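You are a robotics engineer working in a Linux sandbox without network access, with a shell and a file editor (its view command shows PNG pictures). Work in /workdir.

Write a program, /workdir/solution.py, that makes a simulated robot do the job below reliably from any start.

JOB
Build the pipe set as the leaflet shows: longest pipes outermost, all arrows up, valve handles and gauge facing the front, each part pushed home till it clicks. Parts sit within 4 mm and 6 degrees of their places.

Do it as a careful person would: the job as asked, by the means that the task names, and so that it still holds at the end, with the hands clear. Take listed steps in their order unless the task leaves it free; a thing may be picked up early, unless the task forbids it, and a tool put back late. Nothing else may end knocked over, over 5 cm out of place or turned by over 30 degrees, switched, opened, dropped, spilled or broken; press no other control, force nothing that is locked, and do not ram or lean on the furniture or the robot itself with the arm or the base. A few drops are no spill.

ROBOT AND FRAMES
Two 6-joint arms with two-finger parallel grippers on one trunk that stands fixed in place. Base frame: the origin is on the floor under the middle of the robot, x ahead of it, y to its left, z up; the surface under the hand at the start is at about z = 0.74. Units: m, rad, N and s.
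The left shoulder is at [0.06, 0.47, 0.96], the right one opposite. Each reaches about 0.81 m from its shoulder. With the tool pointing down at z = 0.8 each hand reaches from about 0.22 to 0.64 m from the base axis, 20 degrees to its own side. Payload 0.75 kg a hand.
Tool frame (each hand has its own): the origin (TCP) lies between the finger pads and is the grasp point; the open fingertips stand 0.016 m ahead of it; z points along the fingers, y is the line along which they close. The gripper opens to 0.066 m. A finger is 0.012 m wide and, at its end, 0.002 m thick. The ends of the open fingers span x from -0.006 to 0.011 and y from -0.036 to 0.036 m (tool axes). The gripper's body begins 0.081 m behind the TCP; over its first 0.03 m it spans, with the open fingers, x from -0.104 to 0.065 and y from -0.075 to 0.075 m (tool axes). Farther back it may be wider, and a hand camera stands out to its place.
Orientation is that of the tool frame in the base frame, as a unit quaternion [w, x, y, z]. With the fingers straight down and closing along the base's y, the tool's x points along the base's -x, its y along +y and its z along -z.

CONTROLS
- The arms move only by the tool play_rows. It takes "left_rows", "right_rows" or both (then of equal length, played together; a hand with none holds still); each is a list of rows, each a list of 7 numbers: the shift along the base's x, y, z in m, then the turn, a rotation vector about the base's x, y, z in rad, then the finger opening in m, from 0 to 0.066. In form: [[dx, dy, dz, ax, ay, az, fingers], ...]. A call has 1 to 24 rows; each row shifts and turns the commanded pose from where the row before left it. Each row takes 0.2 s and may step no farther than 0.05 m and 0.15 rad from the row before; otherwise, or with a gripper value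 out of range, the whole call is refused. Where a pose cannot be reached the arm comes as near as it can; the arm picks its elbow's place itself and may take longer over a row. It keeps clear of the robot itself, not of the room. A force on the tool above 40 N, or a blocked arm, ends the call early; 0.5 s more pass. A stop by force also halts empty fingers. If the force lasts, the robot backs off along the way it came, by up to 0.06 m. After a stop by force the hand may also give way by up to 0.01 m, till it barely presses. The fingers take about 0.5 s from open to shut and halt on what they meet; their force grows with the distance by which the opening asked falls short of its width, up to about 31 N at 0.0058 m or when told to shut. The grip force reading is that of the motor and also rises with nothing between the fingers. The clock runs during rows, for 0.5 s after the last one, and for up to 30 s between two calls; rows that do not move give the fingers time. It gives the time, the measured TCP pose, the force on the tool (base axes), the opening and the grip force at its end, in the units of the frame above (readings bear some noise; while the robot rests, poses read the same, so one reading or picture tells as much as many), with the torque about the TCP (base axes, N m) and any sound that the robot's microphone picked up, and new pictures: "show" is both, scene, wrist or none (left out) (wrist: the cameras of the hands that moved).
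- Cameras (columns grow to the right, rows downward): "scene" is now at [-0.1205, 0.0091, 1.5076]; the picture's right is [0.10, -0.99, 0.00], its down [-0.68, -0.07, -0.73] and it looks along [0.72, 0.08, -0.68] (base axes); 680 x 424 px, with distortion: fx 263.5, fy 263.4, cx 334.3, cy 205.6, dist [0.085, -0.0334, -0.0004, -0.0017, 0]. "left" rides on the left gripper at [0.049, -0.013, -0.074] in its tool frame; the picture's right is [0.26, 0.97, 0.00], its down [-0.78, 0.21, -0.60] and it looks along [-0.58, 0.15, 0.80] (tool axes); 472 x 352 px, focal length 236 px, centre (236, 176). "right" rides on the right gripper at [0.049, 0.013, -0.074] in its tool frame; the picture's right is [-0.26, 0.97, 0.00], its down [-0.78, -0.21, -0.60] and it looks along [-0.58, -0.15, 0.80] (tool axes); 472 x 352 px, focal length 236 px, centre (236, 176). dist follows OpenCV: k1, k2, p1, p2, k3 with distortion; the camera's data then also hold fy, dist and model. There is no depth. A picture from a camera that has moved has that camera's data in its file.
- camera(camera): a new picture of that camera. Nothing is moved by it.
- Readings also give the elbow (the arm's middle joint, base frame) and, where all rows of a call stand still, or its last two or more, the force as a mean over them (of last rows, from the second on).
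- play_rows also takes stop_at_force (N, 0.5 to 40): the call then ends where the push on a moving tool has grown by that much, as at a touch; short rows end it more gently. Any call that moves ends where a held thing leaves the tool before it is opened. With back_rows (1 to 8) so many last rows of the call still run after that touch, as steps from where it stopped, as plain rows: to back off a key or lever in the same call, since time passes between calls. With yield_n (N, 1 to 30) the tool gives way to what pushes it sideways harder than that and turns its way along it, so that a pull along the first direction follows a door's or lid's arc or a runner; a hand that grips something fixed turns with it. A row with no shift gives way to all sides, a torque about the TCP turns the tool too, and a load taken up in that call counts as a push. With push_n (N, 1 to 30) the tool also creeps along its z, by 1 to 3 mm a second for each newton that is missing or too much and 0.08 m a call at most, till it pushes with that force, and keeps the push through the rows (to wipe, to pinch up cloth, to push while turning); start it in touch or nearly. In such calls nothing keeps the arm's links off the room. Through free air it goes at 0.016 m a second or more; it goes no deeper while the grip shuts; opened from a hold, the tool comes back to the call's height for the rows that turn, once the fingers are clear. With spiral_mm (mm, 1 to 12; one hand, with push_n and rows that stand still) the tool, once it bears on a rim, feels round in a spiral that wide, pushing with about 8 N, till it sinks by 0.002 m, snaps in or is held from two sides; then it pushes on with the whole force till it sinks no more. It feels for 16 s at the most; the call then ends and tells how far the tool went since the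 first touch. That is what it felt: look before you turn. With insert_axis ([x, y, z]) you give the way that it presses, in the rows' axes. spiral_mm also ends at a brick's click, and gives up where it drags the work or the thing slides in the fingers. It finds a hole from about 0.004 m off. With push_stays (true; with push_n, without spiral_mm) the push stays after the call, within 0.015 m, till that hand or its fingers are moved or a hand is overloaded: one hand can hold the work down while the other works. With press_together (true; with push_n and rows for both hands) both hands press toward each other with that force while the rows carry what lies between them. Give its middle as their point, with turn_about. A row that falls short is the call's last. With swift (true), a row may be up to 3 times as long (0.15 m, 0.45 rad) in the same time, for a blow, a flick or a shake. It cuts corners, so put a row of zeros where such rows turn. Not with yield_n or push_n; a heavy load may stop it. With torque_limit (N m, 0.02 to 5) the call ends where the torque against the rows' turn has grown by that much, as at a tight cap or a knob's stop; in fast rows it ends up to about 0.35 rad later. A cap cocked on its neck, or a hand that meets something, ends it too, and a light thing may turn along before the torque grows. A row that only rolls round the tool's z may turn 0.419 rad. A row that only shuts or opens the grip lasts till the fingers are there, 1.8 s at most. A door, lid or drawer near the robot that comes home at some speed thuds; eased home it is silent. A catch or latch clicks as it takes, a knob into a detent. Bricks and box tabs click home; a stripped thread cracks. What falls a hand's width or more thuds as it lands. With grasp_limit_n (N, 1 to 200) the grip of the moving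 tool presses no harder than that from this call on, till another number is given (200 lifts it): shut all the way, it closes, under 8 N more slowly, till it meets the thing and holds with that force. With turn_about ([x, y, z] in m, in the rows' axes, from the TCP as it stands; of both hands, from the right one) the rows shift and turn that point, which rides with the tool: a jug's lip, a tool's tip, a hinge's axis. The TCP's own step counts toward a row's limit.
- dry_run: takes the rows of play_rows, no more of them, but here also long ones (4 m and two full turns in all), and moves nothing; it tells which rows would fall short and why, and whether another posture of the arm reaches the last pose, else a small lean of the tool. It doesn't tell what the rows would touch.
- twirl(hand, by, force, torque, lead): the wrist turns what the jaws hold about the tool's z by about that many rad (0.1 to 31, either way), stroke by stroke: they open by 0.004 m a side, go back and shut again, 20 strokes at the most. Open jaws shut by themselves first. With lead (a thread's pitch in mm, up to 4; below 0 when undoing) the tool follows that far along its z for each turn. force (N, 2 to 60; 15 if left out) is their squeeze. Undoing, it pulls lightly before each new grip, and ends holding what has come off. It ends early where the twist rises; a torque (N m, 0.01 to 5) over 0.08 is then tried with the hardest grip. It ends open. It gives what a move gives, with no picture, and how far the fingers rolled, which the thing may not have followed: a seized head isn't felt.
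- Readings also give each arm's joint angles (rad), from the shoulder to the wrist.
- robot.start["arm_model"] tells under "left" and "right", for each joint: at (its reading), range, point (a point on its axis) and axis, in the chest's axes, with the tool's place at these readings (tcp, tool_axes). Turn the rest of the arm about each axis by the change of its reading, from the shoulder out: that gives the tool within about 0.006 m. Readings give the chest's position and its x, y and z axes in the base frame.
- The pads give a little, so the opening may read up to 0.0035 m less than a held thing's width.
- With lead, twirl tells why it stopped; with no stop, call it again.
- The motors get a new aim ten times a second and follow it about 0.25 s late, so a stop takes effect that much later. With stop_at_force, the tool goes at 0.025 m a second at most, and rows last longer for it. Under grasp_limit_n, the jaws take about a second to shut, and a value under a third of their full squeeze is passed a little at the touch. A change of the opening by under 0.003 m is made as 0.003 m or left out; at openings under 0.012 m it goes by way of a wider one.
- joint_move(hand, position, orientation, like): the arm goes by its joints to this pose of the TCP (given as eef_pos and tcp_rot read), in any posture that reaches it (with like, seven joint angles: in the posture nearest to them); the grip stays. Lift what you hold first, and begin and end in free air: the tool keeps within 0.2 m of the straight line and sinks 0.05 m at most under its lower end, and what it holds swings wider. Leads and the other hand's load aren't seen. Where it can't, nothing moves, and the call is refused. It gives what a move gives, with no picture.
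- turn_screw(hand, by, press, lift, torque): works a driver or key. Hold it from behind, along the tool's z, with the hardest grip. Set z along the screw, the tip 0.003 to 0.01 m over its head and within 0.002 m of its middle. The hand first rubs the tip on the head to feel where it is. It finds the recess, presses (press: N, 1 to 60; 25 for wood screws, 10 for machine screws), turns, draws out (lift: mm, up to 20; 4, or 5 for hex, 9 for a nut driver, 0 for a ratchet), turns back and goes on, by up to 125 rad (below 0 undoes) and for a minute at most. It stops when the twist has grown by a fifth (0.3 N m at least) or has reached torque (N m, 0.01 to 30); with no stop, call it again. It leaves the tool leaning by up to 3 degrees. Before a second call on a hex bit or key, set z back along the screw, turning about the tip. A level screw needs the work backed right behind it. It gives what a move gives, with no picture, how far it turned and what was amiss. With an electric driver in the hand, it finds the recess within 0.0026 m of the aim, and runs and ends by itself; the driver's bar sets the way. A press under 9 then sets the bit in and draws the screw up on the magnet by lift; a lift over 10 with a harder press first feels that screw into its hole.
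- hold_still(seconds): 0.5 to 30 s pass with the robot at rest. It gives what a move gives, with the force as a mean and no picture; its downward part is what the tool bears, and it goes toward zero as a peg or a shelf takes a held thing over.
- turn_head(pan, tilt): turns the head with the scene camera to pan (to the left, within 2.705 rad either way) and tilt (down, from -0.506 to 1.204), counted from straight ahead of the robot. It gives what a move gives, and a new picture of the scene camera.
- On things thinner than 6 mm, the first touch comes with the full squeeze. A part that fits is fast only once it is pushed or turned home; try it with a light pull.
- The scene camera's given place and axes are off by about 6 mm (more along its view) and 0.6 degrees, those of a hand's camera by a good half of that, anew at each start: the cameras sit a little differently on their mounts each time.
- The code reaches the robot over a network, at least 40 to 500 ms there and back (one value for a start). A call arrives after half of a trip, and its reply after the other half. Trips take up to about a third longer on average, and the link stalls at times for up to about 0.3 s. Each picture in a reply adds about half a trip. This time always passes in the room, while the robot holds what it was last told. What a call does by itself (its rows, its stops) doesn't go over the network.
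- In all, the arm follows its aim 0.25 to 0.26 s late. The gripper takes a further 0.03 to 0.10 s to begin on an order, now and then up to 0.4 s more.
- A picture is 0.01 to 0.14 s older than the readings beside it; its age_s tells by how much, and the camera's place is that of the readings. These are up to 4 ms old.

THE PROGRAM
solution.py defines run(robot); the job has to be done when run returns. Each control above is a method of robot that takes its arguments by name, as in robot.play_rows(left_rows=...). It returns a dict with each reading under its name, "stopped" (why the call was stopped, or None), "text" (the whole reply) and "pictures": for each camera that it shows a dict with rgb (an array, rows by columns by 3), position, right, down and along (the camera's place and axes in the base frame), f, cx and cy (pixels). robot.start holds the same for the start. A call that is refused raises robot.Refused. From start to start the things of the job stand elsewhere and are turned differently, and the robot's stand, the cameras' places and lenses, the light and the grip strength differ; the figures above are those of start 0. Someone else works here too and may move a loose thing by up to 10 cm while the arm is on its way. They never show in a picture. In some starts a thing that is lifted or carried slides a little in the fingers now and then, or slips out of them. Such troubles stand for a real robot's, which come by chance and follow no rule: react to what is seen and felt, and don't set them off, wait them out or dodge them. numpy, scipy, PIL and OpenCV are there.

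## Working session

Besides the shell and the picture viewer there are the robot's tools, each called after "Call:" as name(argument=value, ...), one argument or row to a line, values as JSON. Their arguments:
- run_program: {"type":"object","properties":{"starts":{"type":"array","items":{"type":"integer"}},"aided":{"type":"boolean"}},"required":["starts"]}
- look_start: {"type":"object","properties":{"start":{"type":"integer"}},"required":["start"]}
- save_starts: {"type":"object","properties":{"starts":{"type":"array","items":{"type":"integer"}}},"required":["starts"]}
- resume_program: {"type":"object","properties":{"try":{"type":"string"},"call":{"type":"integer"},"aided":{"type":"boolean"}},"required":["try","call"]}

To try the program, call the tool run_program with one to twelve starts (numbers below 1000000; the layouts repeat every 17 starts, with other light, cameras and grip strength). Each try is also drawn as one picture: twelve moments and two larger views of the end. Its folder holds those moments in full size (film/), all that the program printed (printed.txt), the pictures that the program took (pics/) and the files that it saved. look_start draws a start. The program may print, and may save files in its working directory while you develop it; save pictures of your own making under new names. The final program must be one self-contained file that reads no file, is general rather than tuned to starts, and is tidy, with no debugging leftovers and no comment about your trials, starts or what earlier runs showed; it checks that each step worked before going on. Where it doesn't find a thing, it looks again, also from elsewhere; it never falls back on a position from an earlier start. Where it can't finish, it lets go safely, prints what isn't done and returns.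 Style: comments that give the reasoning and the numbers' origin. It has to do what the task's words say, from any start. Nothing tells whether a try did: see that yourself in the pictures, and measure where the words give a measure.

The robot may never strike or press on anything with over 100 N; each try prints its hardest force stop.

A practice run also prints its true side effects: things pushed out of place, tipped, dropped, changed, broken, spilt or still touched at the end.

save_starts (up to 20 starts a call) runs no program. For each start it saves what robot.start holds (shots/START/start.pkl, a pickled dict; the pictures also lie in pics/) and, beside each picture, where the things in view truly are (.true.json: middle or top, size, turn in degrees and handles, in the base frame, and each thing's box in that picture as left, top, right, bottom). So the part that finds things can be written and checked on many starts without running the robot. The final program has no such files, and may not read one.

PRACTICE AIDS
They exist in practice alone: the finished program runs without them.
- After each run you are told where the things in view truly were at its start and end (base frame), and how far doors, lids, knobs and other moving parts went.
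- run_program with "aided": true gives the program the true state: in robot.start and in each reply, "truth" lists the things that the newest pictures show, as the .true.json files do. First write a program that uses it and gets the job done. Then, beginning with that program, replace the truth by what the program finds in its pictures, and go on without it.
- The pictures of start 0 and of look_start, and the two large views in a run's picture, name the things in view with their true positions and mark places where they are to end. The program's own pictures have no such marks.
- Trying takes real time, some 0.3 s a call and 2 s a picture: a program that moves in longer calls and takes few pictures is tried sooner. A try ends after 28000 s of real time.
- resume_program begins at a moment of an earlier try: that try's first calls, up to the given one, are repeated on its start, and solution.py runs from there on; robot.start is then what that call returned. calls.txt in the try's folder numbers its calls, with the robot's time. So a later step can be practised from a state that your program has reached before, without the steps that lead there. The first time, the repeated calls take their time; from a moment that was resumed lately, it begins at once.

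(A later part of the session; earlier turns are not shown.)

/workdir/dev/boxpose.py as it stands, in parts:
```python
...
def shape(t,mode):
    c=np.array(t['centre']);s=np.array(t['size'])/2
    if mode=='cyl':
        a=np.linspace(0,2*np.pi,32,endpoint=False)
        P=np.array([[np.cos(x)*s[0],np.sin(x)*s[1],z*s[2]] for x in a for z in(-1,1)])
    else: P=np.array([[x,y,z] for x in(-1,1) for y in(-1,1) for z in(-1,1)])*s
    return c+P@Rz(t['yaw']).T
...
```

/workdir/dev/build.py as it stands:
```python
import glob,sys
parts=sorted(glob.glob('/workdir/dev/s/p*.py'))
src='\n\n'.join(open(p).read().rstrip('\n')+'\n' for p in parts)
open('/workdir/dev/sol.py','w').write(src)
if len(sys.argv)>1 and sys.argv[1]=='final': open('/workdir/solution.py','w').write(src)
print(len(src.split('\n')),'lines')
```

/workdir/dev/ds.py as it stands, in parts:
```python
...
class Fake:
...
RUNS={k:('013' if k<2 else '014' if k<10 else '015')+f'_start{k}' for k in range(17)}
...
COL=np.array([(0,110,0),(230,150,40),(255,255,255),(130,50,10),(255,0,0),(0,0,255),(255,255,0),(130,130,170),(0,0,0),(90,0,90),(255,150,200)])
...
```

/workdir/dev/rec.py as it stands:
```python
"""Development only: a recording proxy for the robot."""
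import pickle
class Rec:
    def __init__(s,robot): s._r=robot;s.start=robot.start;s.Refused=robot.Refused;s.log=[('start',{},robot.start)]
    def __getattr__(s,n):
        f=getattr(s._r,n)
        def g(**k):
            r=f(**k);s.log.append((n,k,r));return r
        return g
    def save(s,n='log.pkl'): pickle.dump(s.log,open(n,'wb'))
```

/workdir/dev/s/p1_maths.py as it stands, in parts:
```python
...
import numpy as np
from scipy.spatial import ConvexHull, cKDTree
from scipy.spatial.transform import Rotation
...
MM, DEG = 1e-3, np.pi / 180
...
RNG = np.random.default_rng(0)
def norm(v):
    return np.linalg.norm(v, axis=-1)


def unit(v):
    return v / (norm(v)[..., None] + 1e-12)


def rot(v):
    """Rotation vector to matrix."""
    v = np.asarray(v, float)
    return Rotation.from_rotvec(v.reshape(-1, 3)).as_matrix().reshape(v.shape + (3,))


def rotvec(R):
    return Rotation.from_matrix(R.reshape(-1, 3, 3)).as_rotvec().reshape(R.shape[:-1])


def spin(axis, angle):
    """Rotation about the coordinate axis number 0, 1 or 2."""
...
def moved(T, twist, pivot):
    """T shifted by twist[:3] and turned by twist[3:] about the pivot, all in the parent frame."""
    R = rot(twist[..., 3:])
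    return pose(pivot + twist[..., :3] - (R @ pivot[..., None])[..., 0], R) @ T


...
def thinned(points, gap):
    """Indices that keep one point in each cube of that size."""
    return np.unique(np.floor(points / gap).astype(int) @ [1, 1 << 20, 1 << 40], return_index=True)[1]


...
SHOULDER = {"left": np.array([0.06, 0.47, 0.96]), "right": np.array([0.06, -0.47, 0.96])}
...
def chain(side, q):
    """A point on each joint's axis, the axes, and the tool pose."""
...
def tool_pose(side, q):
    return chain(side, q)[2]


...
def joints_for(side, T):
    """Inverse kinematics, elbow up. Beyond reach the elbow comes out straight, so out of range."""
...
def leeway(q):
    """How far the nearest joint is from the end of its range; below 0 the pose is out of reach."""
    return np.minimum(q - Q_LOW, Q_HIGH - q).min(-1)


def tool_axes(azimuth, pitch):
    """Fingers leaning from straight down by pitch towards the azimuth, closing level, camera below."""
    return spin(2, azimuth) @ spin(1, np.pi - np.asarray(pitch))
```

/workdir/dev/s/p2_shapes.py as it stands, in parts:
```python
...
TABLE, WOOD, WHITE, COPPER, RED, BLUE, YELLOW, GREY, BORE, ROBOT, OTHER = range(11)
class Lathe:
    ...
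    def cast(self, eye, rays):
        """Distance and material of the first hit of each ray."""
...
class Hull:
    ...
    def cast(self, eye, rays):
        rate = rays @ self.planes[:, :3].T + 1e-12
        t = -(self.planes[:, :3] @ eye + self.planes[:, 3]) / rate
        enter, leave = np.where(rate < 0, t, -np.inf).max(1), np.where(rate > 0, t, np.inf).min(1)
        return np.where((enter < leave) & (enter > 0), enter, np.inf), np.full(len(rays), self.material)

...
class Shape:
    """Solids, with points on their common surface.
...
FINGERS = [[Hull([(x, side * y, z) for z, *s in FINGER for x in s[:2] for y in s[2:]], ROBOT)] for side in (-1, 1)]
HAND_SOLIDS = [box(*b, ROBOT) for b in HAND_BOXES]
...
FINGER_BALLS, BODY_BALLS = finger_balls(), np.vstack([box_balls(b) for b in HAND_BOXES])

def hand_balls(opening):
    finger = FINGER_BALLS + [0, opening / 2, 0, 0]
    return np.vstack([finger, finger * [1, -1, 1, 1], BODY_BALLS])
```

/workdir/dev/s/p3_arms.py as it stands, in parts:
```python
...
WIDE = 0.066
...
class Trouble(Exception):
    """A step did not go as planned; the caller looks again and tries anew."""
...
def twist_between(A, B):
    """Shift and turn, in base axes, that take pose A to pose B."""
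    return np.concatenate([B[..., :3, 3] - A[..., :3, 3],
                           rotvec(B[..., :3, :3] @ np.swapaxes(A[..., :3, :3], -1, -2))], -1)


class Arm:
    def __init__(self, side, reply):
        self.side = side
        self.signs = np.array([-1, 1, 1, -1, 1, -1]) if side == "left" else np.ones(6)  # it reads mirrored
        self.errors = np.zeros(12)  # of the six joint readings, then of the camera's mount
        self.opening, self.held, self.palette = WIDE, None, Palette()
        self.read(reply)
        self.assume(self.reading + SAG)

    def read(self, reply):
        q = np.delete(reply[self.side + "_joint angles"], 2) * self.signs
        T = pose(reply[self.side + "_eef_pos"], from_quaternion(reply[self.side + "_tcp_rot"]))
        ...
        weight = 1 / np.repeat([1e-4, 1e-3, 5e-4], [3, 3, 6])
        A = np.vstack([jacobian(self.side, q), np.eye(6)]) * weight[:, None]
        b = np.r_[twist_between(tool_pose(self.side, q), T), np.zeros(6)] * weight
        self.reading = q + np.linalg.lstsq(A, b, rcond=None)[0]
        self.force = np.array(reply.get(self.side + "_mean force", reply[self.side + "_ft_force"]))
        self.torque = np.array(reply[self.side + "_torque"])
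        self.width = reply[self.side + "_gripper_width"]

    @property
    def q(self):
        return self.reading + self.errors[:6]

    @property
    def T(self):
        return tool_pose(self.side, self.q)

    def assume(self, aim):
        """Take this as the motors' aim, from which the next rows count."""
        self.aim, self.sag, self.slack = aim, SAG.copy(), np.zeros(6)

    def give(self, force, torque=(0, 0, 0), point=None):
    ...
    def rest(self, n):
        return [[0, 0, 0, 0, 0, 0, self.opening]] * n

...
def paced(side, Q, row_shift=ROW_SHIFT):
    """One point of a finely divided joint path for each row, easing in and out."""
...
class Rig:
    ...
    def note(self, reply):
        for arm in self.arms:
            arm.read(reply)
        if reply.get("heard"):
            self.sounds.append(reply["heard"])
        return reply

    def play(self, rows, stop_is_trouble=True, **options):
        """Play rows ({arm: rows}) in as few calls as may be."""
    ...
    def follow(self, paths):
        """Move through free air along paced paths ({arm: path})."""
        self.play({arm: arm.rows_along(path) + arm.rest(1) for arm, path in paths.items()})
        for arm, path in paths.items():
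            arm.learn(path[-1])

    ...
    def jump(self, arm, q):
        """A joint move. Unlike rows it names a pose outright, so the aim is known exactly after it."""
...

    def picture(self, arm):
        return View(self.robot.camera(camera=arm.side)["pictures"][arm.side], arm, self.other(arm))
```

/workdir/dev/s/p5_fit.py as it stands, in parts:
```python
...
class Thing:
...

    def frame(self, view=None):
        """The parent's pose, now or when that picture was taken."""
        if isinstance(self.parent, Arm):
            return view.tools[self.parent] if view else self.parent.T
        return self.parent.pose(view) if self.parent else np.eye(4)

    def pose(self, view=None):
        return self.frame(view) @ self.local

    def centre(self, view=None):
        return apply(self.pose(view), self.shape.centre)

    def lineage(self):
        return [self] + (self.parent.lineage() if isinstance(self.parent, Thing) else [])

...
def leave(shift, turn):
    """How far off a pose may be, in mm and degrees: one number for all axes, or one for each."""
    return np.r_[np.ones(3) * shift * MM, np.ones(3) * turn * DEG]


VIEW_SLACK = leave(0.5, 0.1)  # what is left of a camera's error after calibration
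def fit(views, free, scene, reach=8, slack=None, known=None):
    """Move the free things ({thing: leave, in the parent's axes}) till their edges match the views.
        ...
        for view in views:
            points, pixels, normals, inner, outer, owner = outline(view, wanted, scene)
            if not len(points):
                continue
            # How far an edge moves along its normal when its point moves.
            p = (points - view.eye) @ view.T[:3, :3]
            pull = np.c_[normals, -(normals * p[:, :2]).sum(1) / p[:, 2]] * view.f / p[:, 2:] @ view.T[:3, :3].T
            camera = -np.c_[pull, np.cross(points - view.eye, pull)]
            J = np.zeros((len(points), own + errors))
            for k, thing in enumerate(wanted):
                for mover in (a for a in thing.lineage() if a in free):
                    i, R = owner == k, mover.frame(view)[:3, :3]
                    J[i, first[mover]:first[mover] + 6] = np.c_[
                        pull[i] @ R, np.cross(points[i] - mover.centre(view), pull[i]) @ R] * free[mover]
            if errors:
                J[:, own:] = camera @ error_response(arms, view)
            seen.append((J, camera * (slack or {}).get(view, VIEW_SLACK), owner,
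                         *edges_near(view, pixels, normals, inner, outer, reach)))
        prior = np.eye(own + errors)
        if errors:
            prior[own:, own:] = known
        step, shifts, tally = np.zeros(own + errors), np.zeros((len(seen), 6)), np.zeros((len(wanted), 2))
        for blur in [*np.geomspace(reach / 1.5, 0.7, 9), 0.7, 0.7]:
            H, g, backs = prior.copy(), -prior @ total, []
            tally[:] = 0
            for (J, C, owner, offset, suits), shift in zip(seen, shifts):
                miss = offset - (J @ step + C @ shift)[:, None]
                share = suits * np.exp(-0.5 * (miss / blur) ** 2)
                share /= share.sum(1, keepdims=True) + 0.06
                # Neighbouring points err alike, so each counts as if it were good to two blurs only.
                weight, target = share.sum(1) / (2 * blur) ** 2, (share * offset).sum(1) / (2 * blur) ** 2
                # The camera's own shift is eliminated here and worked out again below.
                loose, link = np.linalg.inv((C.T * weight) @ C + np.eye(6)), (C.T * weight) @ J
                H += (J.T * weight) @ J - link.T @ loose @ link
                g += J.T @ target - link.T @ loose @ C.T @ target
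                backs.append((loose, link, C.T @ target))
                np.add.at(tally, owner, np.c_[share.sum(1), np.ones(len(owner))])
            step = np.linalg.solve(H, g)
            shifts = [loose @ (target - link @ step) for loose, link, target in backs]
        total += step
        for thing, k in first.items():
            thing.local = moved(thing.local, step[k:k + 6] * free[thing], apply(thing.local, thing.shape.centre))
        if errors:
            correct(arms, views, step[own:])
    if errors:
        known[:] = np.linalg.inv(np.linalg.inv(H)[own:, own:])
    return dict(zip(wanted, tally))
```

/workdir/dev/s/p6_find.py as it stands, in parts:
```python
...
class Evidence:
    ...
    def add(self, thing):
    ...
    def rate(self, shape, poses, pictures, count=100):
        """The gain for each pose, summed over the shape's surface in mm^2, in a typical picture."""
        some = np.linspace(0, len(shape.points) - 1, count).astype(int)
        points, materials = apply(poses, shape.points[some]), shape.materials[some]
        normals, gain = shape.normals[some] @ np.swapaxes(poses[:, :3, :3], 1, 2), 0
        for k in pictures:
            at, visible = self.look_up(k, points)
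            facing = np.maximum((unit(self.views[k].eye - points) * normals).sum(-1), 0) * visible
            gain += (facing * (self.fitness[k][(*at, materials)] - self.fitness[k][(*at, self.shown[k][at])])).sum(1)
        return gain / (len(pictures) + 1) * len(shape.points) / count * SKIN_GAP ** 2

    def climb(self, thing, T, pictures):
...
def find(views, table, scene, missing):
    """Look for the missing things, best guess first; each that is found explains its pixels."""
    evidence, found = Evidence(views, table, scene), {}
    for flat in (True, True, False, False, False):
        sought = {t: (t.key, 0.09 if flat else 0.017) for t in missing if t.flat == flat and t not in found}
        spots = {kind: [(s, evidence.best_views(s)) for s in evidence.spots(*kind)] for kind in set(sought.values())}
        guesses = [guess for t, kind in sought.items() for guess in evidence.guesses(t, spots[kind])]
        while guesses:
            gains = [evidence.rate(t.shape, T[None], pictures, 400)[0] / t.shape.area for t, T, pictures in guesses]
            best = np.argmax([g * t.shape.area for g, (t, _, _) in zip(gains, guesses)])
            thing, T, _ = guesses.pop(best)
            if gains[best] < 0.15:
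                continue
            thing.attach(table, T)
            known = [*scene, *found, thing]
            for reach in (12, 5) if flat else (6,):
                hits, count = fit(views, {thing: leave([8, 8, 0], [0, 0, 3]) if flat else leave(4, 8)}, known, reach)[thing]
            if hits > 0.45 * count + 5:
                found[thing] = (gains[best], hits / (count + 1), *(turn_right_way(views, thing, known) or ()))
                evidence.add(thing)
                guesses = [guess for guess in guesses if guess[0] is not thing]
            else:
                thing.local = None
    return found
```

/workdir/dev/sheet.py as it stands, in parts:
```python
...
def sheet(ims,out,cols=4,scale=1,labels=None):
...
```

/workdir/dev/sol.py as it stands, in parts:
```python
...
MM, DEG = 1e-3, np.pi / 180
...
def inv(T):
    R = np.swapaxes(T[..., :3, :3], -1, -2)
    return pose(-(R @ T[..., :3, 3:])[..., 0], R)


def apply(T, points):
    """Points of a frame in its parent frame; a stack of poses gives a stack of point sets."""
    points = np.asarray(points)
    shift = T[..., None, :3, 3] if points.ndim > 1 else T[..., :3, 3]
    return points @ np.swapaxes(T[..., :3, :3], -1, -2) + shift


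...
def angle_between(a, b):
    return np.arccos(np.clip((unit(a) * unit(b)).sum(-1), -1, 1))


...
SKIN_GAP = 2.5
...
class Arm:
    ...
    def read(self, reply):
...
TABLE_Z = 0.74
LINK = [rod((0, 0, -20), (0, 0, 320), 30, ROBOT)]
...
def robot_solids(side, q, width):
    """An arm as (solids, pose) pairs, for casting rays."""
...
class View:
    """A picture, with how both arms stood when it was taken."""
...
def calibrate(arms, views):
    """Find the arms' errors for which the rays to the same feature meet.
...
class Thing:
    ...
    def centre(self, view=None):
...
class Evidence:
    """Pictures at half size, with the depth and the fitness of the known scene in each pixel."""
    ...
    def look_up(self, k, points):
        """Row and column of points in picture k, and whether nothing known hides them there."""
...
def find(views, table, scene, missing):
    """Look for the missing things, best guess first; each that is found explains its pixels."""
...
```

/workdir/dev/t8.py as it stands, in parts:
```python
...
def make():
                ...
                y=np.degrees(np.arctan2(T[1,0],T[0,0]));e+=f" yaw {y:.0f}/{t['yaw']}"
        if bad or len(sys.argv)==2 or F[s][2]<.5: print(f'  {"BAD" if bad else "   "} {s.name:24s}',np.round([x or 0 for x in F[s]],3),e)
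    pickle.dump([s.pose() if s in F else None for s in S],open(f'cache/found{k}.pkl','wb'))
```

```bash
cd /workdir; python3 - <<'E'
p='/workdir/dev/s/p6_find.py';s=open(p).read()
s=s.replace('''        return gain / (len(pictures) + 1) * len(shape.points) / count * SKIN_GAP ** 2
''','''        # Things neither sink into the table nor hover; that tells long pipes from short ones in the stand.
        lowest = apply(inv(self.table.local), points.reshape(-1, 3))[:, 2].reshape(-1, count).min(1)
        likely = np.interp(lowest, np.array([-15, -5, 18, 26]) * MM, [0.3, 1, 1, 0.5])
        return gain * likely / (len(pictures) + 1) / count * shape.area
''')
s=s.replace("if gains[best] < 0.15:","if gains[best] < 0.08:")
open(p,'w').write(s)
p='/workdir/dev/s/p5_fit.py';s=open(p).read()
s=s.replace("camera * (slack or {}).get(view, VIEW_SLACK), owner,","camera * (slack or {}).get(view, VIEW_SLACK), owner, inner != outer,")
s=s.replace("for (J, C, owner, offset, suits), shift","for (J, C, owner, clear, offset, suits), shift")
s=s.replace("np.add.at(tally, owner, np.c_[share.sum(1), np.ones(len(owner))])","np.add.at(tally, owner, np.c_[share.sum(1) * clear, clear])")
open(p,'w').write(s)
E
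python3 dev/build.py; cd dev; export OMP_NUM_THREADS=1; sed -i 's/F\[s\]\[2\]<.5/F[s][1]<.55/' t8.py; (python3 t8.py 0 1 2 3 4 5 6 7 8 > cache/o1 & python3 t8.py 9 10 11 12 13 14 15 16 > cache/o2; wait); cat cache/o1 cache/o2
```

```text
1135 lines
start 0 13 s
      grey blanking plug       [0.631 0.491] [1. 0. 0.] tilt 85/85 yaw 150/173.0
start 1 15 s
  BAD red service valve        [0.682 0.718] [-1.  0. -1.] tilt 108/73 yaw -114/66.0
  MISSING blue service valve
  MISSING grey blanking plug
start 2 16 s
      grey blanking plug       [0.537 0.468] [ 1.  0. -4.] tilt 89/85 yaw 141/-60.0
start 3 15 s
  BAD red collet cover         [0.752 0.668] [ 0.  1. -2.] tilt 7/0
      grey blanking plug       [0.692 0.548] [-0.  1.  0.] tilt 83/85 yaw -156/-68.0
start 4 16 s
  MISSING grey blanking plug
start 5 16 s
  BAD red taped plastic pipe   [0.23  0.628 0.038 0.043] [-1.  1.  5.] tilt 179/0
  BAD red service valve        [0.813 0.727] [-0. -0.  4.] tilt 108/73 yaw -13/163.0
  MISSING grey blanking plug
start 6 15 s
  BAD red service valve        [0.691 0.691] [-1.  1.  2.] tilt 107/73 yaw -154/23.0
  MISSING push-on gauge
      grey blanking plug       [0.61  0.506] [1. 0. 0.] tilt 83/85 yaw 106/129.0
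start 7 16 s
  MISSING blue taped copper pipe
      push-on gauge            [0.377 0.468 0.057 0.   ] [-4.  0. -3.] tilt 2/0 yaw -69/-110.0
  MISSING grey blanking plug
start 8 14 s
      grey blanking plug       [0.681 0.523] [ 0.  1. -2.] tilt 88/85 yaw 156/-114.0
start 9 13 s
  MISSING long plastic pipe
  BAD blue taped plastic pipe  [0.266 0.58 ] [ 79. -25.  21.] tilt 0/0
      grey blanking plug       [0.639 0.49 ] [ 1.  1. -0.] tilt 86/85 yaw 17/106.0
start 10 14 s
  MISSING grey blanking plug
start 11 14 s
  BAD blue service valve       [0.773 0.697] [ 2. -2. -1.] tilt 72/108 yaw -15/166.0
      grey blanking plug       [0.55  0.539] [ 0. -1. -2.] tilt 86/85 yaw 121/-150.0
start 12 22 s
  MISSING long plastic pipe
  MISSING red taped plastic pipe
  BAD blue taped plastic pipe  [0.236 0.546] [ 77. -26.  23.] tilt 0/0
  MISSING grey blanking plug
start 13 15 s
  BAD red taped plastic pipe   [0.248 0.743 0.048 0.048] [-3. -2.  1.] tilt 179/0
      grey blanking plug       [0.65  0.528] [ 0. -4.  2.] tilt 87/85 yaw 161/-178.0
start 14 17 s
  BAD blue service valve       [0.701 0.781] [-2. -0.  2.] tilt 72/108 yaw 163/-35.0
  MISSING push-on gauge
  MISSING grey blanking plug
start 15 15 s
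      push-on gauge            [0.302 0.51  0.145 0.   ] [ 3. -1. -3.] tilt 1/0 yaw -93/-106.0
  BAD grey blanking plug       [0.648 0.479] [-0.  1. -6.] tilt 92/85 yaw 96/-108.0
start 16 14 s
  BAD blue service valve       [0.577 0.471] [ 1. -1. -1.] tilt 101/108 yaw -122/-55.0
      grey blanking plug       [0.522 0.542] [-3.  2. -0.] tilt 88/85 yaw 109/-163.0/workdir/dev/t8.py:18: RuntimeWarning: invalid value encountered in arccos
  T=A@s.pose();c=apply(T,s.shape.centre);cand=[t for t in tr if t['name']==s.name];e='';tilt=np.degrees(np.arccos(T[2,2]));bad=False
/workdir/dev/t8.py:18: RuntimeWarning: invalid value encountered in arccos
  T=A@s.pose();c=apply(T,s.shape.centre);cand=[t for t in tr if t['name']==s.name];e='';tilt=np.degrees(np.arccos(T[2,2]));bad=False
```

```bash
cd /workdir; cat > dev/s/p7_space.py <<'E'
# ----------------------------------------------------------------------------------------------
# Keeping clear. Obstacles are points on surfaces; the arm that moves is a set of balls.
# ----------------------------------------------------------------------------------------------

PLATFORM_X, PLATFORM_Z = 0.16, 0.84  # the front and the top of the robot's own stand
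LINK_RADIUS, BODY_MARGIN, ROUTE_ROOM = 0.04, 4 * MM, 25 * MM
HAND_SKIN, FINGER_SKIN, LINK_SKIN = (s.points[thinned(s.points, gap * MM)] for s, gap in (
    (Shape(HAND_SOLIDS), 8), (Shape(FINGERS[1]), 3), (Shape(LINK), 15)))


def hand_skin(opening):
    finger = FINGER_SKIN + Y * opening / 2
    return np.vstack([HAND_SKIN, finger, finger * [1, -1, 1]])


def arm_skin(side, q, opening):
    links = [apply(T, LINK_SKIN) for _, T in robot_solids(side, q, opening)[3:]]
    return np.vstack([apply(tool_pose(side, q), hand_skin(opening)), *links])


def hand_balls(T, opening):
    """The balls of the hand's body and of its fingers, each as (centres, radii), for a stack of poses."""
    finger = FINGER_BALLS[:, :3] + np.reshape(opening, (-1, 1, 1)) * Y / 2
    return [(apply(T, BODY_BALLS[:, :3]), BODY_BALLS[:, 3] + BODY_MARGIN),
            (apply(T, np.concatenate([finger, finger * [1, -1, 1]], 1)), np.tile(FINGER_BALLS[:, 3], 2))]


def tree_of(points):
    return cKDTree(points, leafsize=32, balanced_tree=False)


def room_among(tree, groups, room):
    """Cut down room, one number for each pose, to the gap between its balls and the tree's points."""
    room = room + np.zeros(len(groups[0][0]))
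    for centres, radii in groups:
        left = room > -5 * MM  # those that are hopeless already need no more work
        if left.any():
            gaps = tree.query(centres[left], distance_upper_bound=np.max(radii) + room.max())[0] - radii
            room[left] = np.minimum(room[left], gaps.min(1))
    return room


def strange_obstacles(views, table, scene):
    """Points on whatever else stands behind and beside the work: the leaflet, walls, other kits.

    They stand where the pictures show neither table nor a known thing, and reach as high as
    no picture sees past them.
    """
    evidence, step = Evidence(views, table, scene), 0.015
    cells = np.mgrid[0.2:0.95:step, -0.85:0.85:step, TABLE_Z + 0.004:1.15:step].transpose(1, 2, 3, 0)
    clear, strange = np.zeros((2, *cells.shape[:3]), bool)
    for k, (seen, shown) in enumerate(zip(evidence.seen, evidence.shown)):
        at, visible = evidence.look_up(k, cells)
        bare = cv2.erode(((seen == TABLE) | (seen == shown) & (shown == WOOD)).astype(np.uint8), np.ones((2, 2))) > 0
        clear |= visible & bare[at]
        strange |= visible & ~bare[at] & np.isin(shown[at], (TABLE, OTHER))
    # Near the robot, what is not table is the floor beyond its edge.
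    outskirts = (cells[..., 0, 0] > 0.45) | (abs(cells[..., 0, 1]) > 0.57) & (cells[..., 0, 0] > 0.29)
    ground = cv2.morphologyEx((strange[..., 0] & ~clear[..., 0] & outskirts).astype(np.uint8), cv2.MORPH_OPEN, np.ones((3, 3)))
    solid = np.logical_and.accumulate(~clear, 2) & (cv2.dilate(ground, np.ones((2, 2)))[..., None] > 0)
    return cells[solid & ~binary_erosion(solid, border_value=1)]


class Space:
    """All that one arm has to keep clear of."""

    def __init__(self, arm, points, table):
        self.arm, self.tree, self.table = arm, tree_of(points), table

    def room(self, Q, opening, load=None, enough=12 * MM):
        """The least gap round the arm, and round the points of its load (tool axes), in each posture."""
        joints, _, T = chain(self.arm.side, Q)
        links = np.concatenate([np.linspace(joints[:, k], joints[:, k + 1], 7, axis=1)[:, 1:] for k in (1, 2)], 1)
        groups = [*hand_balls(T, opening), (links, LINK_RADIUS)]
        if load is not None:
            groups.append((apply(T, load), 2 * MM))
        # The hand can fold back onto its own arm; the last stretch of the forearm is meant to be near it.
        body, radii = groups[0]
        room = np.minimum(enough, (norm(body[:, ::3, None] - links[:, None, :-2]) - radii[::3, None]).min((1, 2)))
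        for centres, radii in groups:
            height = (centres - self.table[:3, 3]) @ self.table[:3, 2]
            platform = np.maximum(centres[..., 0] - PLATFORM_X, centres[..., 2] - PLATFORM_Z)
            room = np.minimum(room, (np.minimum(height, platform) - radii).min(1))
        return room_among(self.tree, groups, room)

    def route(self, goal, opening, load=None):
        """Postures from here to the goal, such that straight joint moves between them are clear.

        The shortest way through random waypoints is checked leg by leg, and legs that fail are struck off.
        """
        side, ends = self.arm.side, np.array([self.arm.q, goal])
        T, end_room = tool_pose(side, ends), self.room(ends, opening, load, ROUTE_ROOM)

        def clear(Q):
            # Near both ends the room may be as tight as it is there.
            away = np.array([norm(apply(tool_pose(side, Q), HAND_CORNERS) - apply(end, HAND_CORNERS)).max(1) for end in T])
            needed = np.minimum((end_room[:, None] - 1.5 * MM + 0.12 * away).min(0), ROUTE_ROOM - 1e-6)
            return self.room(Q, opening, load, ROUTE_ROOM) >= needed

        near = T[RNG.integers(2, size=150)]
        ways = [Z, -near[:, :3, 2], unit(SHOULDER[side] - near[:, :3, 3])]
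        near[:, :3, 3] += sum(way * RNG.uniform(0, 0.45, (150, 1)) ** 2 for way in ways)
        nodes = joints_for(side, near)
        nodes[90:, 3:] = ends[0, 3:] + RNG.uniform(size=(60, 3)) * (ends[1, 3:] - ends[0, 3:])
        nodes = nodes[leeway(nodes) > 0]
        nodes = np.vstack([ends, nodes[clear(nodes)]])
        lengths = norm((nodes[:, None] - nodes) * JOINT_LEVERS) + 0.03
        passed = set()
        for _ in range(400):
            before = dijkstra(lengths, indices=1, return_predecessors=True)[1]
            if before[0] < 0:
                break
            way = [0]
            while way[-1] != 1:
                way.append(before[way[-1]])
            for a, b in set(zip(way, way[1:])) - passed:
                if not clear(np.linspace(nodes[a], nodes[b], int(lengths[a, b] / 0.012) + 2)).all():
                    lengths[a, b] = lengths[b, a] = 0
                    break
                passed.add((a, b))
            else:
                return nodes[way]
        raise Trouble("there is no clear way for the %s arm" % side)


HAND_CORNERS = np.array([(0, 0, 16), (-120, 0, -120), (0, 75, -80), (0, -75, -80)]) * MM
JOINT_LEVERS = np.array([0.6, 0.6, 0.45, 0.2, 0.2, 0.13])  # about how far the hand moves for a radian of each joint
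E
cat > dev/s/p8_world.py <<'E'
# ----------------------------------------------------------------------------------------------
# The scene, and moving and looking about in it.
# ----------------------------------------------------------------------------------------------

# Poses of the left tool (x, y, z, azimuth, pitch) that show all of its half of the table and
# exercise every joint for the calibration; the right arm mirrors them, half a round later.
SURVEY = [(0.45, 0.21, 1.03, 0, 20), (0.40, 0.12, 1.02, -50, -10), (0.33, 0.09, 0.99, -20, -15),
          (0.38, 0.05, 1.03, 30, -15), (0.30, 0.12, 0.95, -15, 15), (0.34, 0.26, 1.02, -10, -15),
          (0.29, 0.30, 0.95, 20, 15), (0.29, 0.48, 0.95, -35, 15), (0.30, 0.51, 1.03, -100, -15),
          (0.41, 0.47, 1.03, -100, -15), (0.40, 0.44, 1.02, -60, -15), (0.41, 0.31, 1.02, 20, -15)]
HOME = (0.33, 0.37, 1.04, -25, 15)
RESTING = leave([3, 3, 0], [0, 0, 1])


def posture(arm, x, y, z, azimuth, pitch):
    mirror = 1 if arm.side == "left" else -1
    return joints_for(arm.side, pose((x, mirror * y, z), tool_axes(mirror * azimuth * DEG, pitch * DEG)))


class World(Rig):
    def __init__(self, robot, things):
        super().__init__(robot)
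        self.things, self.table = things, Thing("table", None, local=pose(Z * TABLE_Z))
        self.strange = np.zeros((0, 3))

    @property
    def scene(self):
        return [t for t in self.things if all(a.local is not None for a in t.lineage())]

    def space(self, arm, without=(), other_at=None):
        """What the arm has to keep clear of. With other_at=False the other arm is left out."""
        other = self.other(arm)
        points = [apply(t.pose(), t.shape.points) for t in self.scene if t is not arm.held and t not in without]
        if other_at is not False:
            points.append(arm_skin(other.side, other.q if other_at is None else other_at, other.width))
        return Space(arm, np.vstack([self.strange, *points]), self.table.local)

    def go(self, arm, goal, opening=None):
        """Take a clear way to that posture; empty fingers go to the opening first."""
        load = None
        if arm.held:
            points = apply(arm.held.local, arm.held.shape.points)
            load = points[thinned(points, 8 * MM)]
        elif opening is not None:
            arm.opening = float(opening)
        way = self.space(arm).route(goal, max(arm.width, arm.opening), load)
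        self.follow({arm: np.vstack([paced(arm.side, np.linspace(a, b, 20)) for a, b in zip(way, way[1:])])})

    def park(self, arm):
        if norm(arm.q - posture(arm, *HOME)) > 0.1:
            self.go(arm, posture(arm, *HOME))

    def viewpoint(self, arm, points, distance, liking):
        """A posture from which the arm's camera sees the points, and the share that it sees.

        liking(directions to the camera) rates the sides to look from, from 0 to 1.
        """
        n, middle, camera = 3000, points.mean(0), arm.camera()
        R = tool_axes(RNG.uniform(-np.pi, np.pi, n), RNG.uniform(-0.5, 1.6, n)) @ spin(2, RNG.normal(0, 0.35, n))
        # The picture is clear in its middle, between the fingers, and on the side away from them.
        rays = unit(np.c_[RNG.normal(0, 0.1, n), RNG.uniform(-0.4, 0, n), np.ones(n)])
        reach = distance * RNG.uniform(1, 1.9, n)
        T = pose(middle - (R @ apply(camera, rays * reach[:, None])[..., None])[..., 0], R)
        Q, eyes = joints_for(arm.side, T), apply(T, camera[:3, 3])
        worth = (liking(unit(eyes - middle)) * distance / reach * (leeway(Q) > 0.05)
                 * np.exp(-0.5 * norm((Q - arm.q) * JOINT_LEVERS)))
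        order = np.argsort(-worth)[:np.clip(np.count_nonzero(worth), 1, 300)]
        order = order[(self.space(arm).room(Q[order], WIDE, enough=0.02) > 0.015) & (worth[order] > 0)][:25]
        if not len(order):
            return None, 0
        other = self.other(arm)
        solids = [(t.shape.solids, t.pose()) for t in self.scene] + robot_solids(other.side, other.q, other.width)
        seen = np.array([np.mean(cast(eyes[k], unit(points - eyes[k]), solids + robot_solids(arm.side, Q[k], WIDE))[0]
                                 > norm(points - eyes[k]) - 0.02) for k in order])
        best = np.argmax(worth[order] * seen ** 3)
        return Q[order[best]], seen[best]

    def survey(self):
        """Look over the bare table with both hands at once."""
        views = []
        for k in range(len(SURVEY)):
            goals = {arm: posture(arm, *SURVEY[k - lag]) for arm, lag in zip(self.arms, (0, len(SURVEY) // 2))}
            if k:
                self.follow({arm: paced(arm.side, np.linspace(arm.q, q, 20)) for arm, q in goals.items()})
            else:
                for arm in reversed(self.arms):
                    self.jump(arm, goals[arm])
            views += [self.picture(arm) for arm in self.arms]
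        return views

    def take_in(self, views):
        """Calibrate the arms and find everything."""
        known = calibrate(self.arms, views)
        find(views, self.table, [], [t for t in self.things if t.flat])
        fit(views, {self.table: leave([0, 0, 3], [0.3, 0.3, 0]), **{t: RESTING for t in self.scene}}, self.scene, 6, known=known)
        found = find(views, self.table, self.scene, [t for t in self.things if t.local is None])
        fit(views, {self.table: leave([0, 0, 2], [0.2, 0.2, 0]), **{t: RESTING if t.flat else leave(2, 2) for t in self.scene}},
            self.scene, 4, known=known)
        self.strange = strange_obstacles(views, self.table, self.scene)
        return found
E
python3 - <<'E'
p='/workdir/dev/s/p1_maths.py';s=open(p).read()
s=s.replace("from scipy.spatial import","from scipy.ndimage import binary_erosion\nfrom scipy.sparse.csgraph import dijkstra\nfrom scipy.spatial import")
open(p,'w').write(s)
p='/workdir/dev/s/p2_shapes.py';s=open(p).read()
s=s[:s.index("def hand_balls")].rstrip()+'\n'
open(p,'w').write(s)
p='/workdir/dev/s/p3_arms.py';s=open(p).read()
s=s.replace('''    def assume(self, aim):''','''    def camera(self):
        """The camera's pose in the tool frame."""
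        return moved(self.mount, self.errors[6:], self.mount[:3, 3])

    def assume(self, aim):''')
s=s.replace('''        self.read(reply)
        self.assume(''','''        self.read(reply)
        picture = reply["pictures"][side]
        axes = rot(rotvec(np.column_stack([picture[k] for k in ("right", "down", "along")])))
        self.mount = inv(tool_pose(side, self.reading)) @ pose(picture["position"], axes)
        self.assume(''')
open(p,'w').write(s)
p='/workdir/dev/s/p5_fit.py';s=open(p).read()
s=s.replace('''        return apply(self.pose(view), self.shape.centre)''','''        return apply(self.pose(view), self.middle)''')
s=s.replace("apply(thing.local, thing.shape.centre))","apply(thing.local, thing.middle))")
s=s.replace('''    def frame(self, view=None):''','''    @property
    def middle(self):
        return self.shape.centre if self.shape else 0.4 * X

    def frame(self, view=None):''')
open(p,'w').write(s)
E
python3 dev/build.py; cd dev; python3 - <<'E'
import sys; sys.path.insert(0,'/workdir/dev')
from ds import *
rig,V,L=load(RUNS[0])
print(np.array([twist_between(v.arm.mount,v.mount)*1000 for v in V[:8]]))
print(BODY_BALLS.shape,FINGER_BALLS.shape,len(HAND_SKIN),len(FINGER_SKIN))
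E
```

```text
1374 lines
[[ 0.073  0.246  0.089 -0.926 -3.674  1.927]
 [-0.437  0.134 -0.072 -2.241  0.278 -0.252]
 [-0.201 -0.766  0.183  0.04  -0.772  1.042]
 [ 0.068  0.422  0.008 -0.224 -0.822  0.168]
 [ 0.052 -0.427  0.395 -0.275 -1.593  1.082]
 [ 0.296  1.117 -0.251  0.743  0.883  0.264]
 [-0.431  0.396  0.182  0.217 -0.06  -0.817]
 [ 0.403  1.058 -0.097  0.373  1.395 -0.852]]
(48, 4) (33, 4) 1231 1233
```

```bash
cd /workdir; python3 - <<'E'
p='/workdir/dev/s/p3_arms.py';s=open(p).read()
a=s.index("    def picture(self, arm):")
s=s[:a]+'''    def pictures(self, *arms):
        """Views of these arms' cameras, all from the same moment."""
        reply = self.play({arm: arm.rest(1) for arm in arms}, show="wrist")
        return [View(reply["pictures"][arm.side], arm, self.other(arm)) for arm in arms]
'''
open(p,'w').write(s)
p='/workdir/dev/s/p8_world.py';s=open(p).read()
s=s.replace("views += [self.picture(arm) for arm in self.arms]","views += self.pictures(*self.arms)")
open(p,'w').write(s)
p='/workdir/dev/s/p5_fit.py';s=open(p).read()
s=s.replace('''            J = np.zeros((len(points), own + errors))
''','''            camera[np.array([t.parent is view.arm for t in wanted])[owner]] = 0  # what it holds moves with it
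            J = np.zeros((len(points), own + errors))
''')
open(p,'w').write(s)
E
python3 dev/build.py; cd dev; cat >> ds.py <<'E'
def world(k,things):
    L=pickle.load(open(f'/workdir/runs/{RUNS[k]}/log.pkl','rb'))
    w=World(Fake(L[0][2]),things);V=[]
    for n,kw,r in L[1:]:
        if 'left_eef_pos' in r: w.note(r)
        for c,p in (r.get('pictures') or {}).items():
            a=w.arms[c=='right'];v=View(p,a,w.other(a));v.truth=r.get('truth');V.append(v)
    return w,V
def topview(w,k=500):
    im=np.zeros((int(.85*k),int(1.7*k),3),np.uint8)+40
    px=lambda P:(np.clip(((.95-P[:,0])*k).astype(int),0,im.shape[0]-1),np.clip(((.85-P[:,1])*k).astype(int),0,im.shape[1]-1))
    P=w.strange[np.argsort(w.strange[:,2])]
    for p in P:
        r,c=px(p[None]);cv2.circle(im,(int(c[0]),int(r[0])),3,[int(x) for x in cv2.applyColorMap(np.uint8([[(p[2]-.74)*600]]),cv2.COLORMAP_JET)[0,0,::-1]],-1)
    for t in w.scene:
        P=apply(t.pose(),t.shape.points);o=np.argsort(P[:,2]);r,c=px(P[o])
        for a in (0,-1): im[r+a,c]=im[r+a,c-1]=COL[t.shape.materials[o]]
    return im
E
cat > t10.py <<'E'
from t8 import *
ims=[]
for k in map(int,sys.argv[1:]):
    w,V=world(k,make());t=time.process_time();F=w.take_in(V);print(k,time.process_time()-t,len(w.strange),[t.name for t in w.things if t.local is None],twist_between(pose(Z*.74),w.table.local)*1000)
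    ims.append(topview(w))
    t=time.process_time();w.park(w.arms[0]) if 0 else 0
    sp=w.space(w.arms[0]);print('space',time.process_time()-t);t=time.process_time()
    th=w.things[3];q,s=w.viewpoint(w.arms[0],apply(th.pose(),th.shape.points[::30]),.13,lambda d:np.exp(-((d[:,2]-.3)/.3)**2));print('view',q,s,time.process_time()-t);t=time.process_time()
    print(sp.route(q,WIDE),time.process_time()-t)
sheet(ims,'/workdir/v/a.png',2,1)
E
OMP_NUM_THREADS=1 python3 t10.py 0 11 16 13
```

```text
1377 lines
0 24.623413649 4736 [] [ 0.001  0.001 -0.277  3.945 -2.096  0.002]
space 0.011082479000002365
view [-0.398  0.281  2.421  1.819  0.633 -2.485] 0.8846153846153846 0.11184868599999476
[[-0.317  0.223  1.425 -0.243  1.668 -0.725]
 [-0.475  0.122  2.483  1.615  0.655 -2.316]
 [-0.398  0.281  2.421  1.819  0.633 -2.485]] 0.2823650869999952
11 24.158083278999996 4407 [] [ 0.    -0.001 -0.24  -7.101 -0.103  0.002]
space 0.010317038000010825
view [ 0.46   0.376  2.221 -0.9    1.149  2.546] 0.8846153846153846 0.0979043929999932
[[-0.372  0.217  1.454 -0.089  1.653 -0.696]
 [ 0.467  0.229  2.21  -0.848  1.254  2.419]
 [ 0.46   0.376  2.221 -0.9    1.149  2.546]] 0.09978966699999603
16 24.831915573000003 4318 ['grey blanking plug'] [ 0.001  0.001 -2.918  1.48  -1.743 -0.001]
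space 0.009172397000000387
view [ 0.397  0.711  1.676 -0.939  1.344  1.797] 0.8846153846153846 0.08086159199999088
[[-0.338  0.221  1.443 -0.158  1.698 -0.675]
 [ 0.513  0.584  1.557 -0.848  1.567  1.661]
 [ 0.397  0.711  1.676 -0.939  1.344  1.797]] 0.2308538780000049
13 24.851254798 3704 ['long copper pipe'] [ 0.    -0.     1.131 -2.473 -0.819 -0.001]
space 0.010987438000000793
view [ 0.097  0.67   1.502 -0.65   1.425  2.527] 1.0 0.1051416409999888
[[-0.306  0.211  1.452 -0.206  1.704 -0.777]
 [ 0.125  0.627  1.522 -0.635  1.458  2.531]
 [ 0.097  0.67   1.502 -0.65   1.425  2.527]] 0.035779058000002806
```

View /workdir/v/a.png

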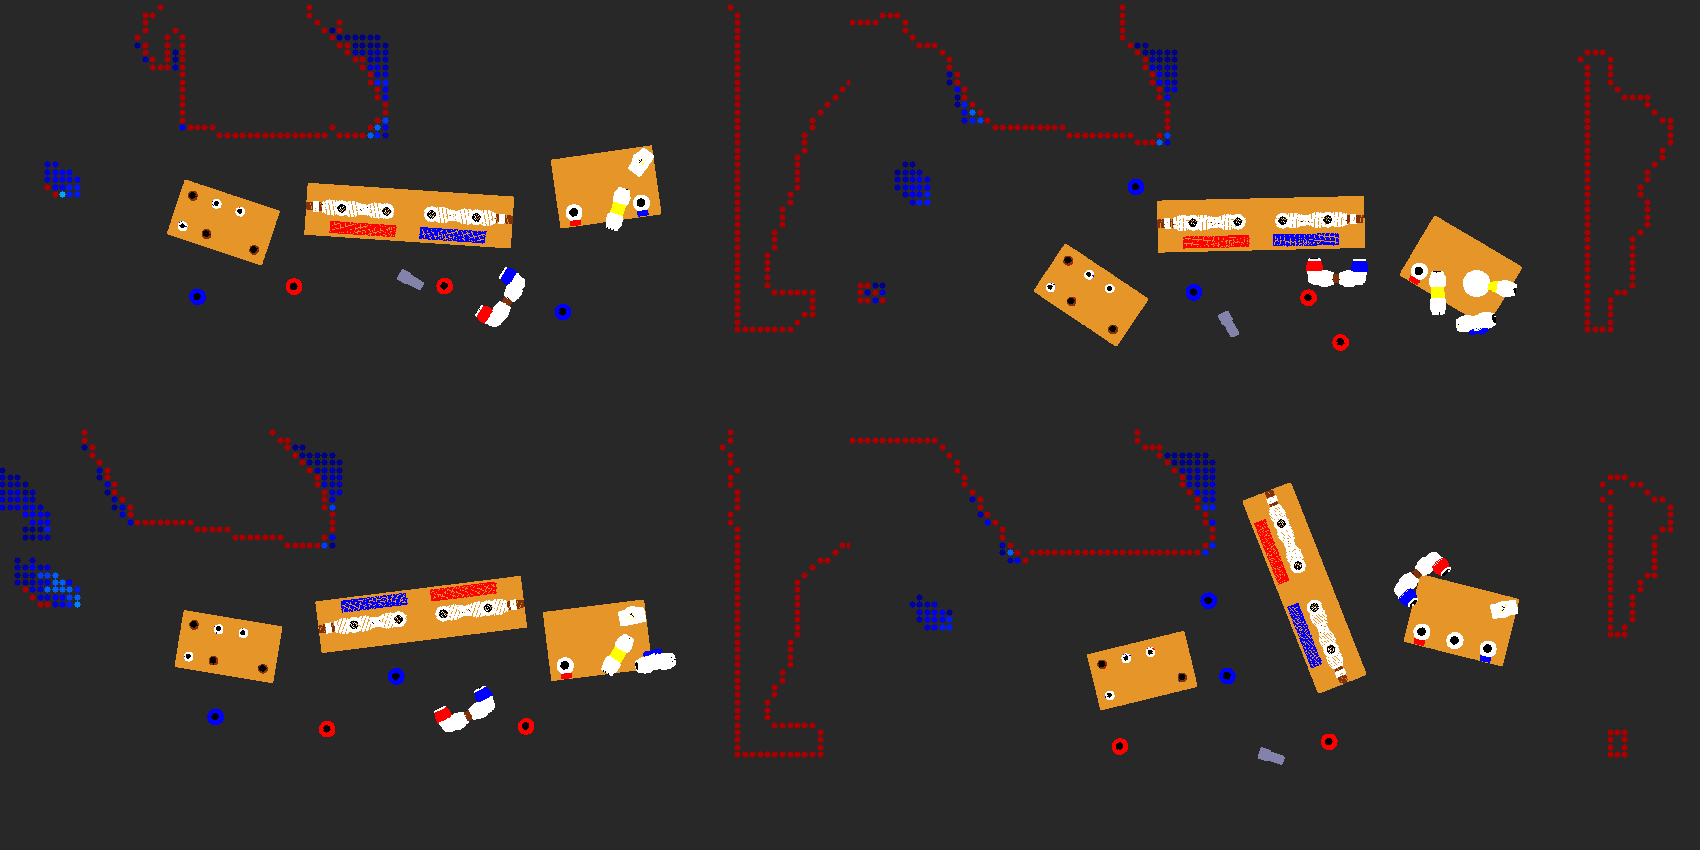

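```bash
cd /workdir; cat > solution.py <<'E'
import sys; sys.path.insert(0,'/workdir/dev')
from t8 import *
from rec import Rec
def run(robot):
    robot=Rec(robot);w=World(robot,make());out=[]
    try:
        w.take_in(w.survey());L,R=w.arms
        for a in w.arms: w.park(a)
        N={t.name:t for t in w.scene}
        for name,arm,azs in (('red service valve',R,(0,-90,90)),('push-on gauge',R,(0,-80,-45)),('test link',R,(0,90,180)),('blue collet cover',R,(0,)),('check valve',R,(0,)),('grey blanking plug',L,(0,90,180)),('red collet cover',L,(0,90))):
            if name not in N: continue
            t=N[name];w.park(w.other(arm))
            if 'cover' in name: t=min([x for x in w.scene if x.name==name],key=lambda x:norm(x.centre()-SHOULDER[arm.side]))
            for az in azs:
                d0=spin(2,az*DEG)@-X
                if name in('red service valve','push-on gauge'): d0=t.pose()[:3,:3]@spin(2,az*DEG)@-Y
                el=.9 if 'link' in name or 'check' in name else .15
                d0=unit(d0+el*Z)
                q,s=w.viewpoint(arm,apply(t.pose(),t.shape.points[::30]),.10,lambda d:np.exp(-(angle_between(d,d0)/.35)**2))
                if q is None: continue
                try: w.go(arm,q,WIDE)
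                except Trouble as e: print(name,e);continue
                v,=w.pictures(arm);r=fit([v],{t:leave(1,1)},w.scene,5)[t];print(name,az,r.round(),round(norm(v.eye-t.centre()),3),(twist_between(arm.T,tool_pose(arm.side,q))*1000).round(1))
                out.append((name,t.pose(),v.rgb,v.T,v.f,v.middle))
        for a in w.arms: w.park(a)
        pickle.dump(out,open('close.pkl','wb'))
        w.go(L,posture(L,.33,.06,.98,-70,70),.03);w.go(R,posture(R,.33,.06,.95,-70,80),.03)
        V=w.pictures(L,R);print([(twist_between(v.arm.mount,v.mount)*1000).round(1) for v in V])
        print(robot.dry_run(left_rows=[[0,-.01,0,0,0,0,.03]]*16)['text'][:600])
        print(robot.dry_run(left_rows=[[0,0,-.03,0,0,0,.03]]+[[0,-.01,0,0,0,0,.03]]*16)['text'][:600])
        for a in w.arms: w.park(a)
        for x in (.2,.16,.12):
            print(x,robot.dry_run(left_rows=[[*twist_between(L.T,pose([x,.15,.95],tool_axes(-1.2,0))),.03]]+[[0,0,-.01,0,0,0,.03]]*20)['text'][:400])
        print(robot.dry_run(left_rows=[[*twist_between(L.T,pose([.33,.38,.8],tool_axes(0,0))),.03]]+[[-.01,0,0,0,0,0,.03]]*20)['text'][:400])
    finally: robot.save()
E
```

```text
(no output)
```

Call:
run_program(
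  starts=[0],
)

```text
start 0: the program ran to its end; ended at 290 s after 83 calls; force stops 0; side effects: none; picture: runs/016_start0/film.png
truly, at the start (base frame, m): riser board middle [0.509, 0.032, 0.777], turned -94.0 degrees; red taped copper pipe middle [0.473, 0.438, 0.792], turned -109.0 degrees; blue taped copper pipe middle [0.441, 0.343, 0.786], turned -109.0 degrees; long copper pipe middle [0.55, 0.465, 0.804], turned -109.0 degrees; long plastic pipe middle [0.534, 0.417, 0.804], turned -109.0 degrees; red collet cover middle [0.368, 0.263, 0.747], turned 143.0 degrees; red collet cover middle [0.368, -0.039, 0.747], turned -54.0 degrees; blue collet cover middle [0.348, 0.456, 0.747], turned 124.0 degrees; blue collet cover middle [0.316, -0.276, 0.747], turned 38.0 degrees; red service valve middle [0.51, -0.298, 0.79], turned -82.0 degrees; blue service valve middle [0.53, -0.432, 0.79], turned -82.0 degrees; check valve middle [0.523, -0.385, 0.767], turned 76.0 degrees; push-on gauge middle [0.619, -0.429, 0.803], turned -82.0 degrees; red taped plastic pipe middle [0.518, 0.37, 0.786], turned -109.0 degrees; blue taped plastic pipe middle [0.489, 0.485, 0.792], turned -109.0 degrees; grey blanking plug middle [0.379, 0.029, 0.749], turned 173.0 degrees
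truly, at the end (base frame, m): riser board middle [0.509, 0.032, 0.777], turned -94.0 degrees; red taped copper pipe middle [0.473, 0.438, 0.792], turned -109.0 degrees; blue taped copper pipe middle [0.441, 0.343, 0.786], turned -109.0 degrees; long copper pipe middle [0.55, 0.465, 0.804], turned -109.0 degrees; long plastic pipe middle [0.534, 0.417, 0.804], turned -109.0 degrees; red collet cover middle [0.368, 0.263, 0.747], turned 143.0 degrees; red collet cover middle [0.368, -0.039, 0.747], turned -54.0 degrees; blue collet cover middle [0.348, 0.456, 0.747], turned 124.0 degrees; blue collet cover middle [0.316, -0.276, 0.747], turned 38.0 degrees; red service valve middle [0.51, -0.298, 0.79], turned -82.0 degrees; blue service valve middle [0.53, -0.432, 0.79], turned -82.0 degrees; check valve middle [0.523, -0.385, 0.767], turned 76.0 degrees; push-on gauge middle [0.619, -0.429, 0.803], turned -82.0 degrees; red taped plastic pipe middle [0.518, 0.37, 0.786], turned -109.0 degrees; blue taped plastic pipe middle [0.489, 0.485, 0.792], turned -109.0 degrees; grey blanking plug middle [0.379, 0.029, 0.749], turned 173.0 degrees
red service valve 0 [151. 285.] 0.122 [  2.2  -0.1   4.7   7.7 -16.9   0.3]
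red service valve -90 [116. 194.] 0.156 [ 0.1  3.3  2.7 11.9 -2.   4. ]
red service valve 90 [ 81. 154.] 0.188 [ 1.8  1.4  2.8 10.5 -4.9 -0.6]
push-on gauge 0 [ 75. 145.] 0.184 [ 0.6  0.7  0.6  1.7 -2.2 -2.5]
push-on gauge -80 [ 78. 196.] 0.166 [-0.  -0.8 -0.  -3.3 -1.6  3.4]
push-on gauge -45 [112. 250.] 0.134 [ 1.8  0.1  1.3 -6.2 -9.8 -0.4]
test link 0 [211. 288.] 0.129 [-0.7 -3.1 -0.5 -1.8  2.7 -0.9]
test link 90 [200. 367.] 0.111 [-0.3  0.8 -0.1  5.3  3.8  1.9]
test link 180 [227. 363.] 0.133 [ 0.2  1.2  2.   1.3 -3.4 -2.7]
blue collet cover 0 [ 62. 106.] 0.127 [ -2.2  -3.1  -3.1 -12.9   3.4   8.6]
check valve 0 [177. 233.] 0.157 [  4.9   0.4   3.4   0.8 -18.2  -0. ]
grey blanking plug 0 [39. 76.] 0.172 [ 1.1 -1.7  4.8 -7.6 -5.3 -6.3]
grey blanking plug 90 [44. 85.] 0.143 [-0.9 -0.9  5.  -4.7  2.1 -2.7]
grey blanking plug 180 [24. 65.] 0.178 [ -0.5  -3.2   3.  -12.6  -4.2  -2.7]
red collet cover 0 [48. 73.] 0.188 [ 0.4  3.5 -3.3 16.7 -3.8  1.7]
red collet cover 90 [35. 98.] 0.134 [-0.5 -1.3  2.9  4.2  2.6  2. ]
[array([-0.8, -0.9, -0.7, -3.1, -0.5,  0.8]), array([-0.5,  0.5, -0.6, -1.8,  1.3,  0.1])]
every row is in reach
every row is in reach
0.2 left hand would fall short: row 13, 14, 15, 16, 17, 18, 19, 20, 21 (row 13: the arm would meet the robot's body; short by 0.011 m and 0.0 rad; no clear posture reaches the last pose from here)
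0.16 left hand would fall short: row 12, 13, 14, 15, 16, 17, 18, 19, 20, 21 (row 12: the arm would meet the robot's body; short by 0.011 m and 0.0 rad; no clear posture reaches the last pose from here)
0.12 left hand would fall short: row 12, 13, 14, 15, 16, 17, 18, 19, 20, 21 (row 12: the arm would meet the robot's body; short by 0.011 m and 0.0 rad; no clear posture reaches the last pose from here)
left hand would fall short: row 15, 16, 17, 18, 19, 20, 21 (row 15: the arm would meet the robot's body; short by 0.01 m and 0.0 rad; no clear posture reaches the last pose from here)
```

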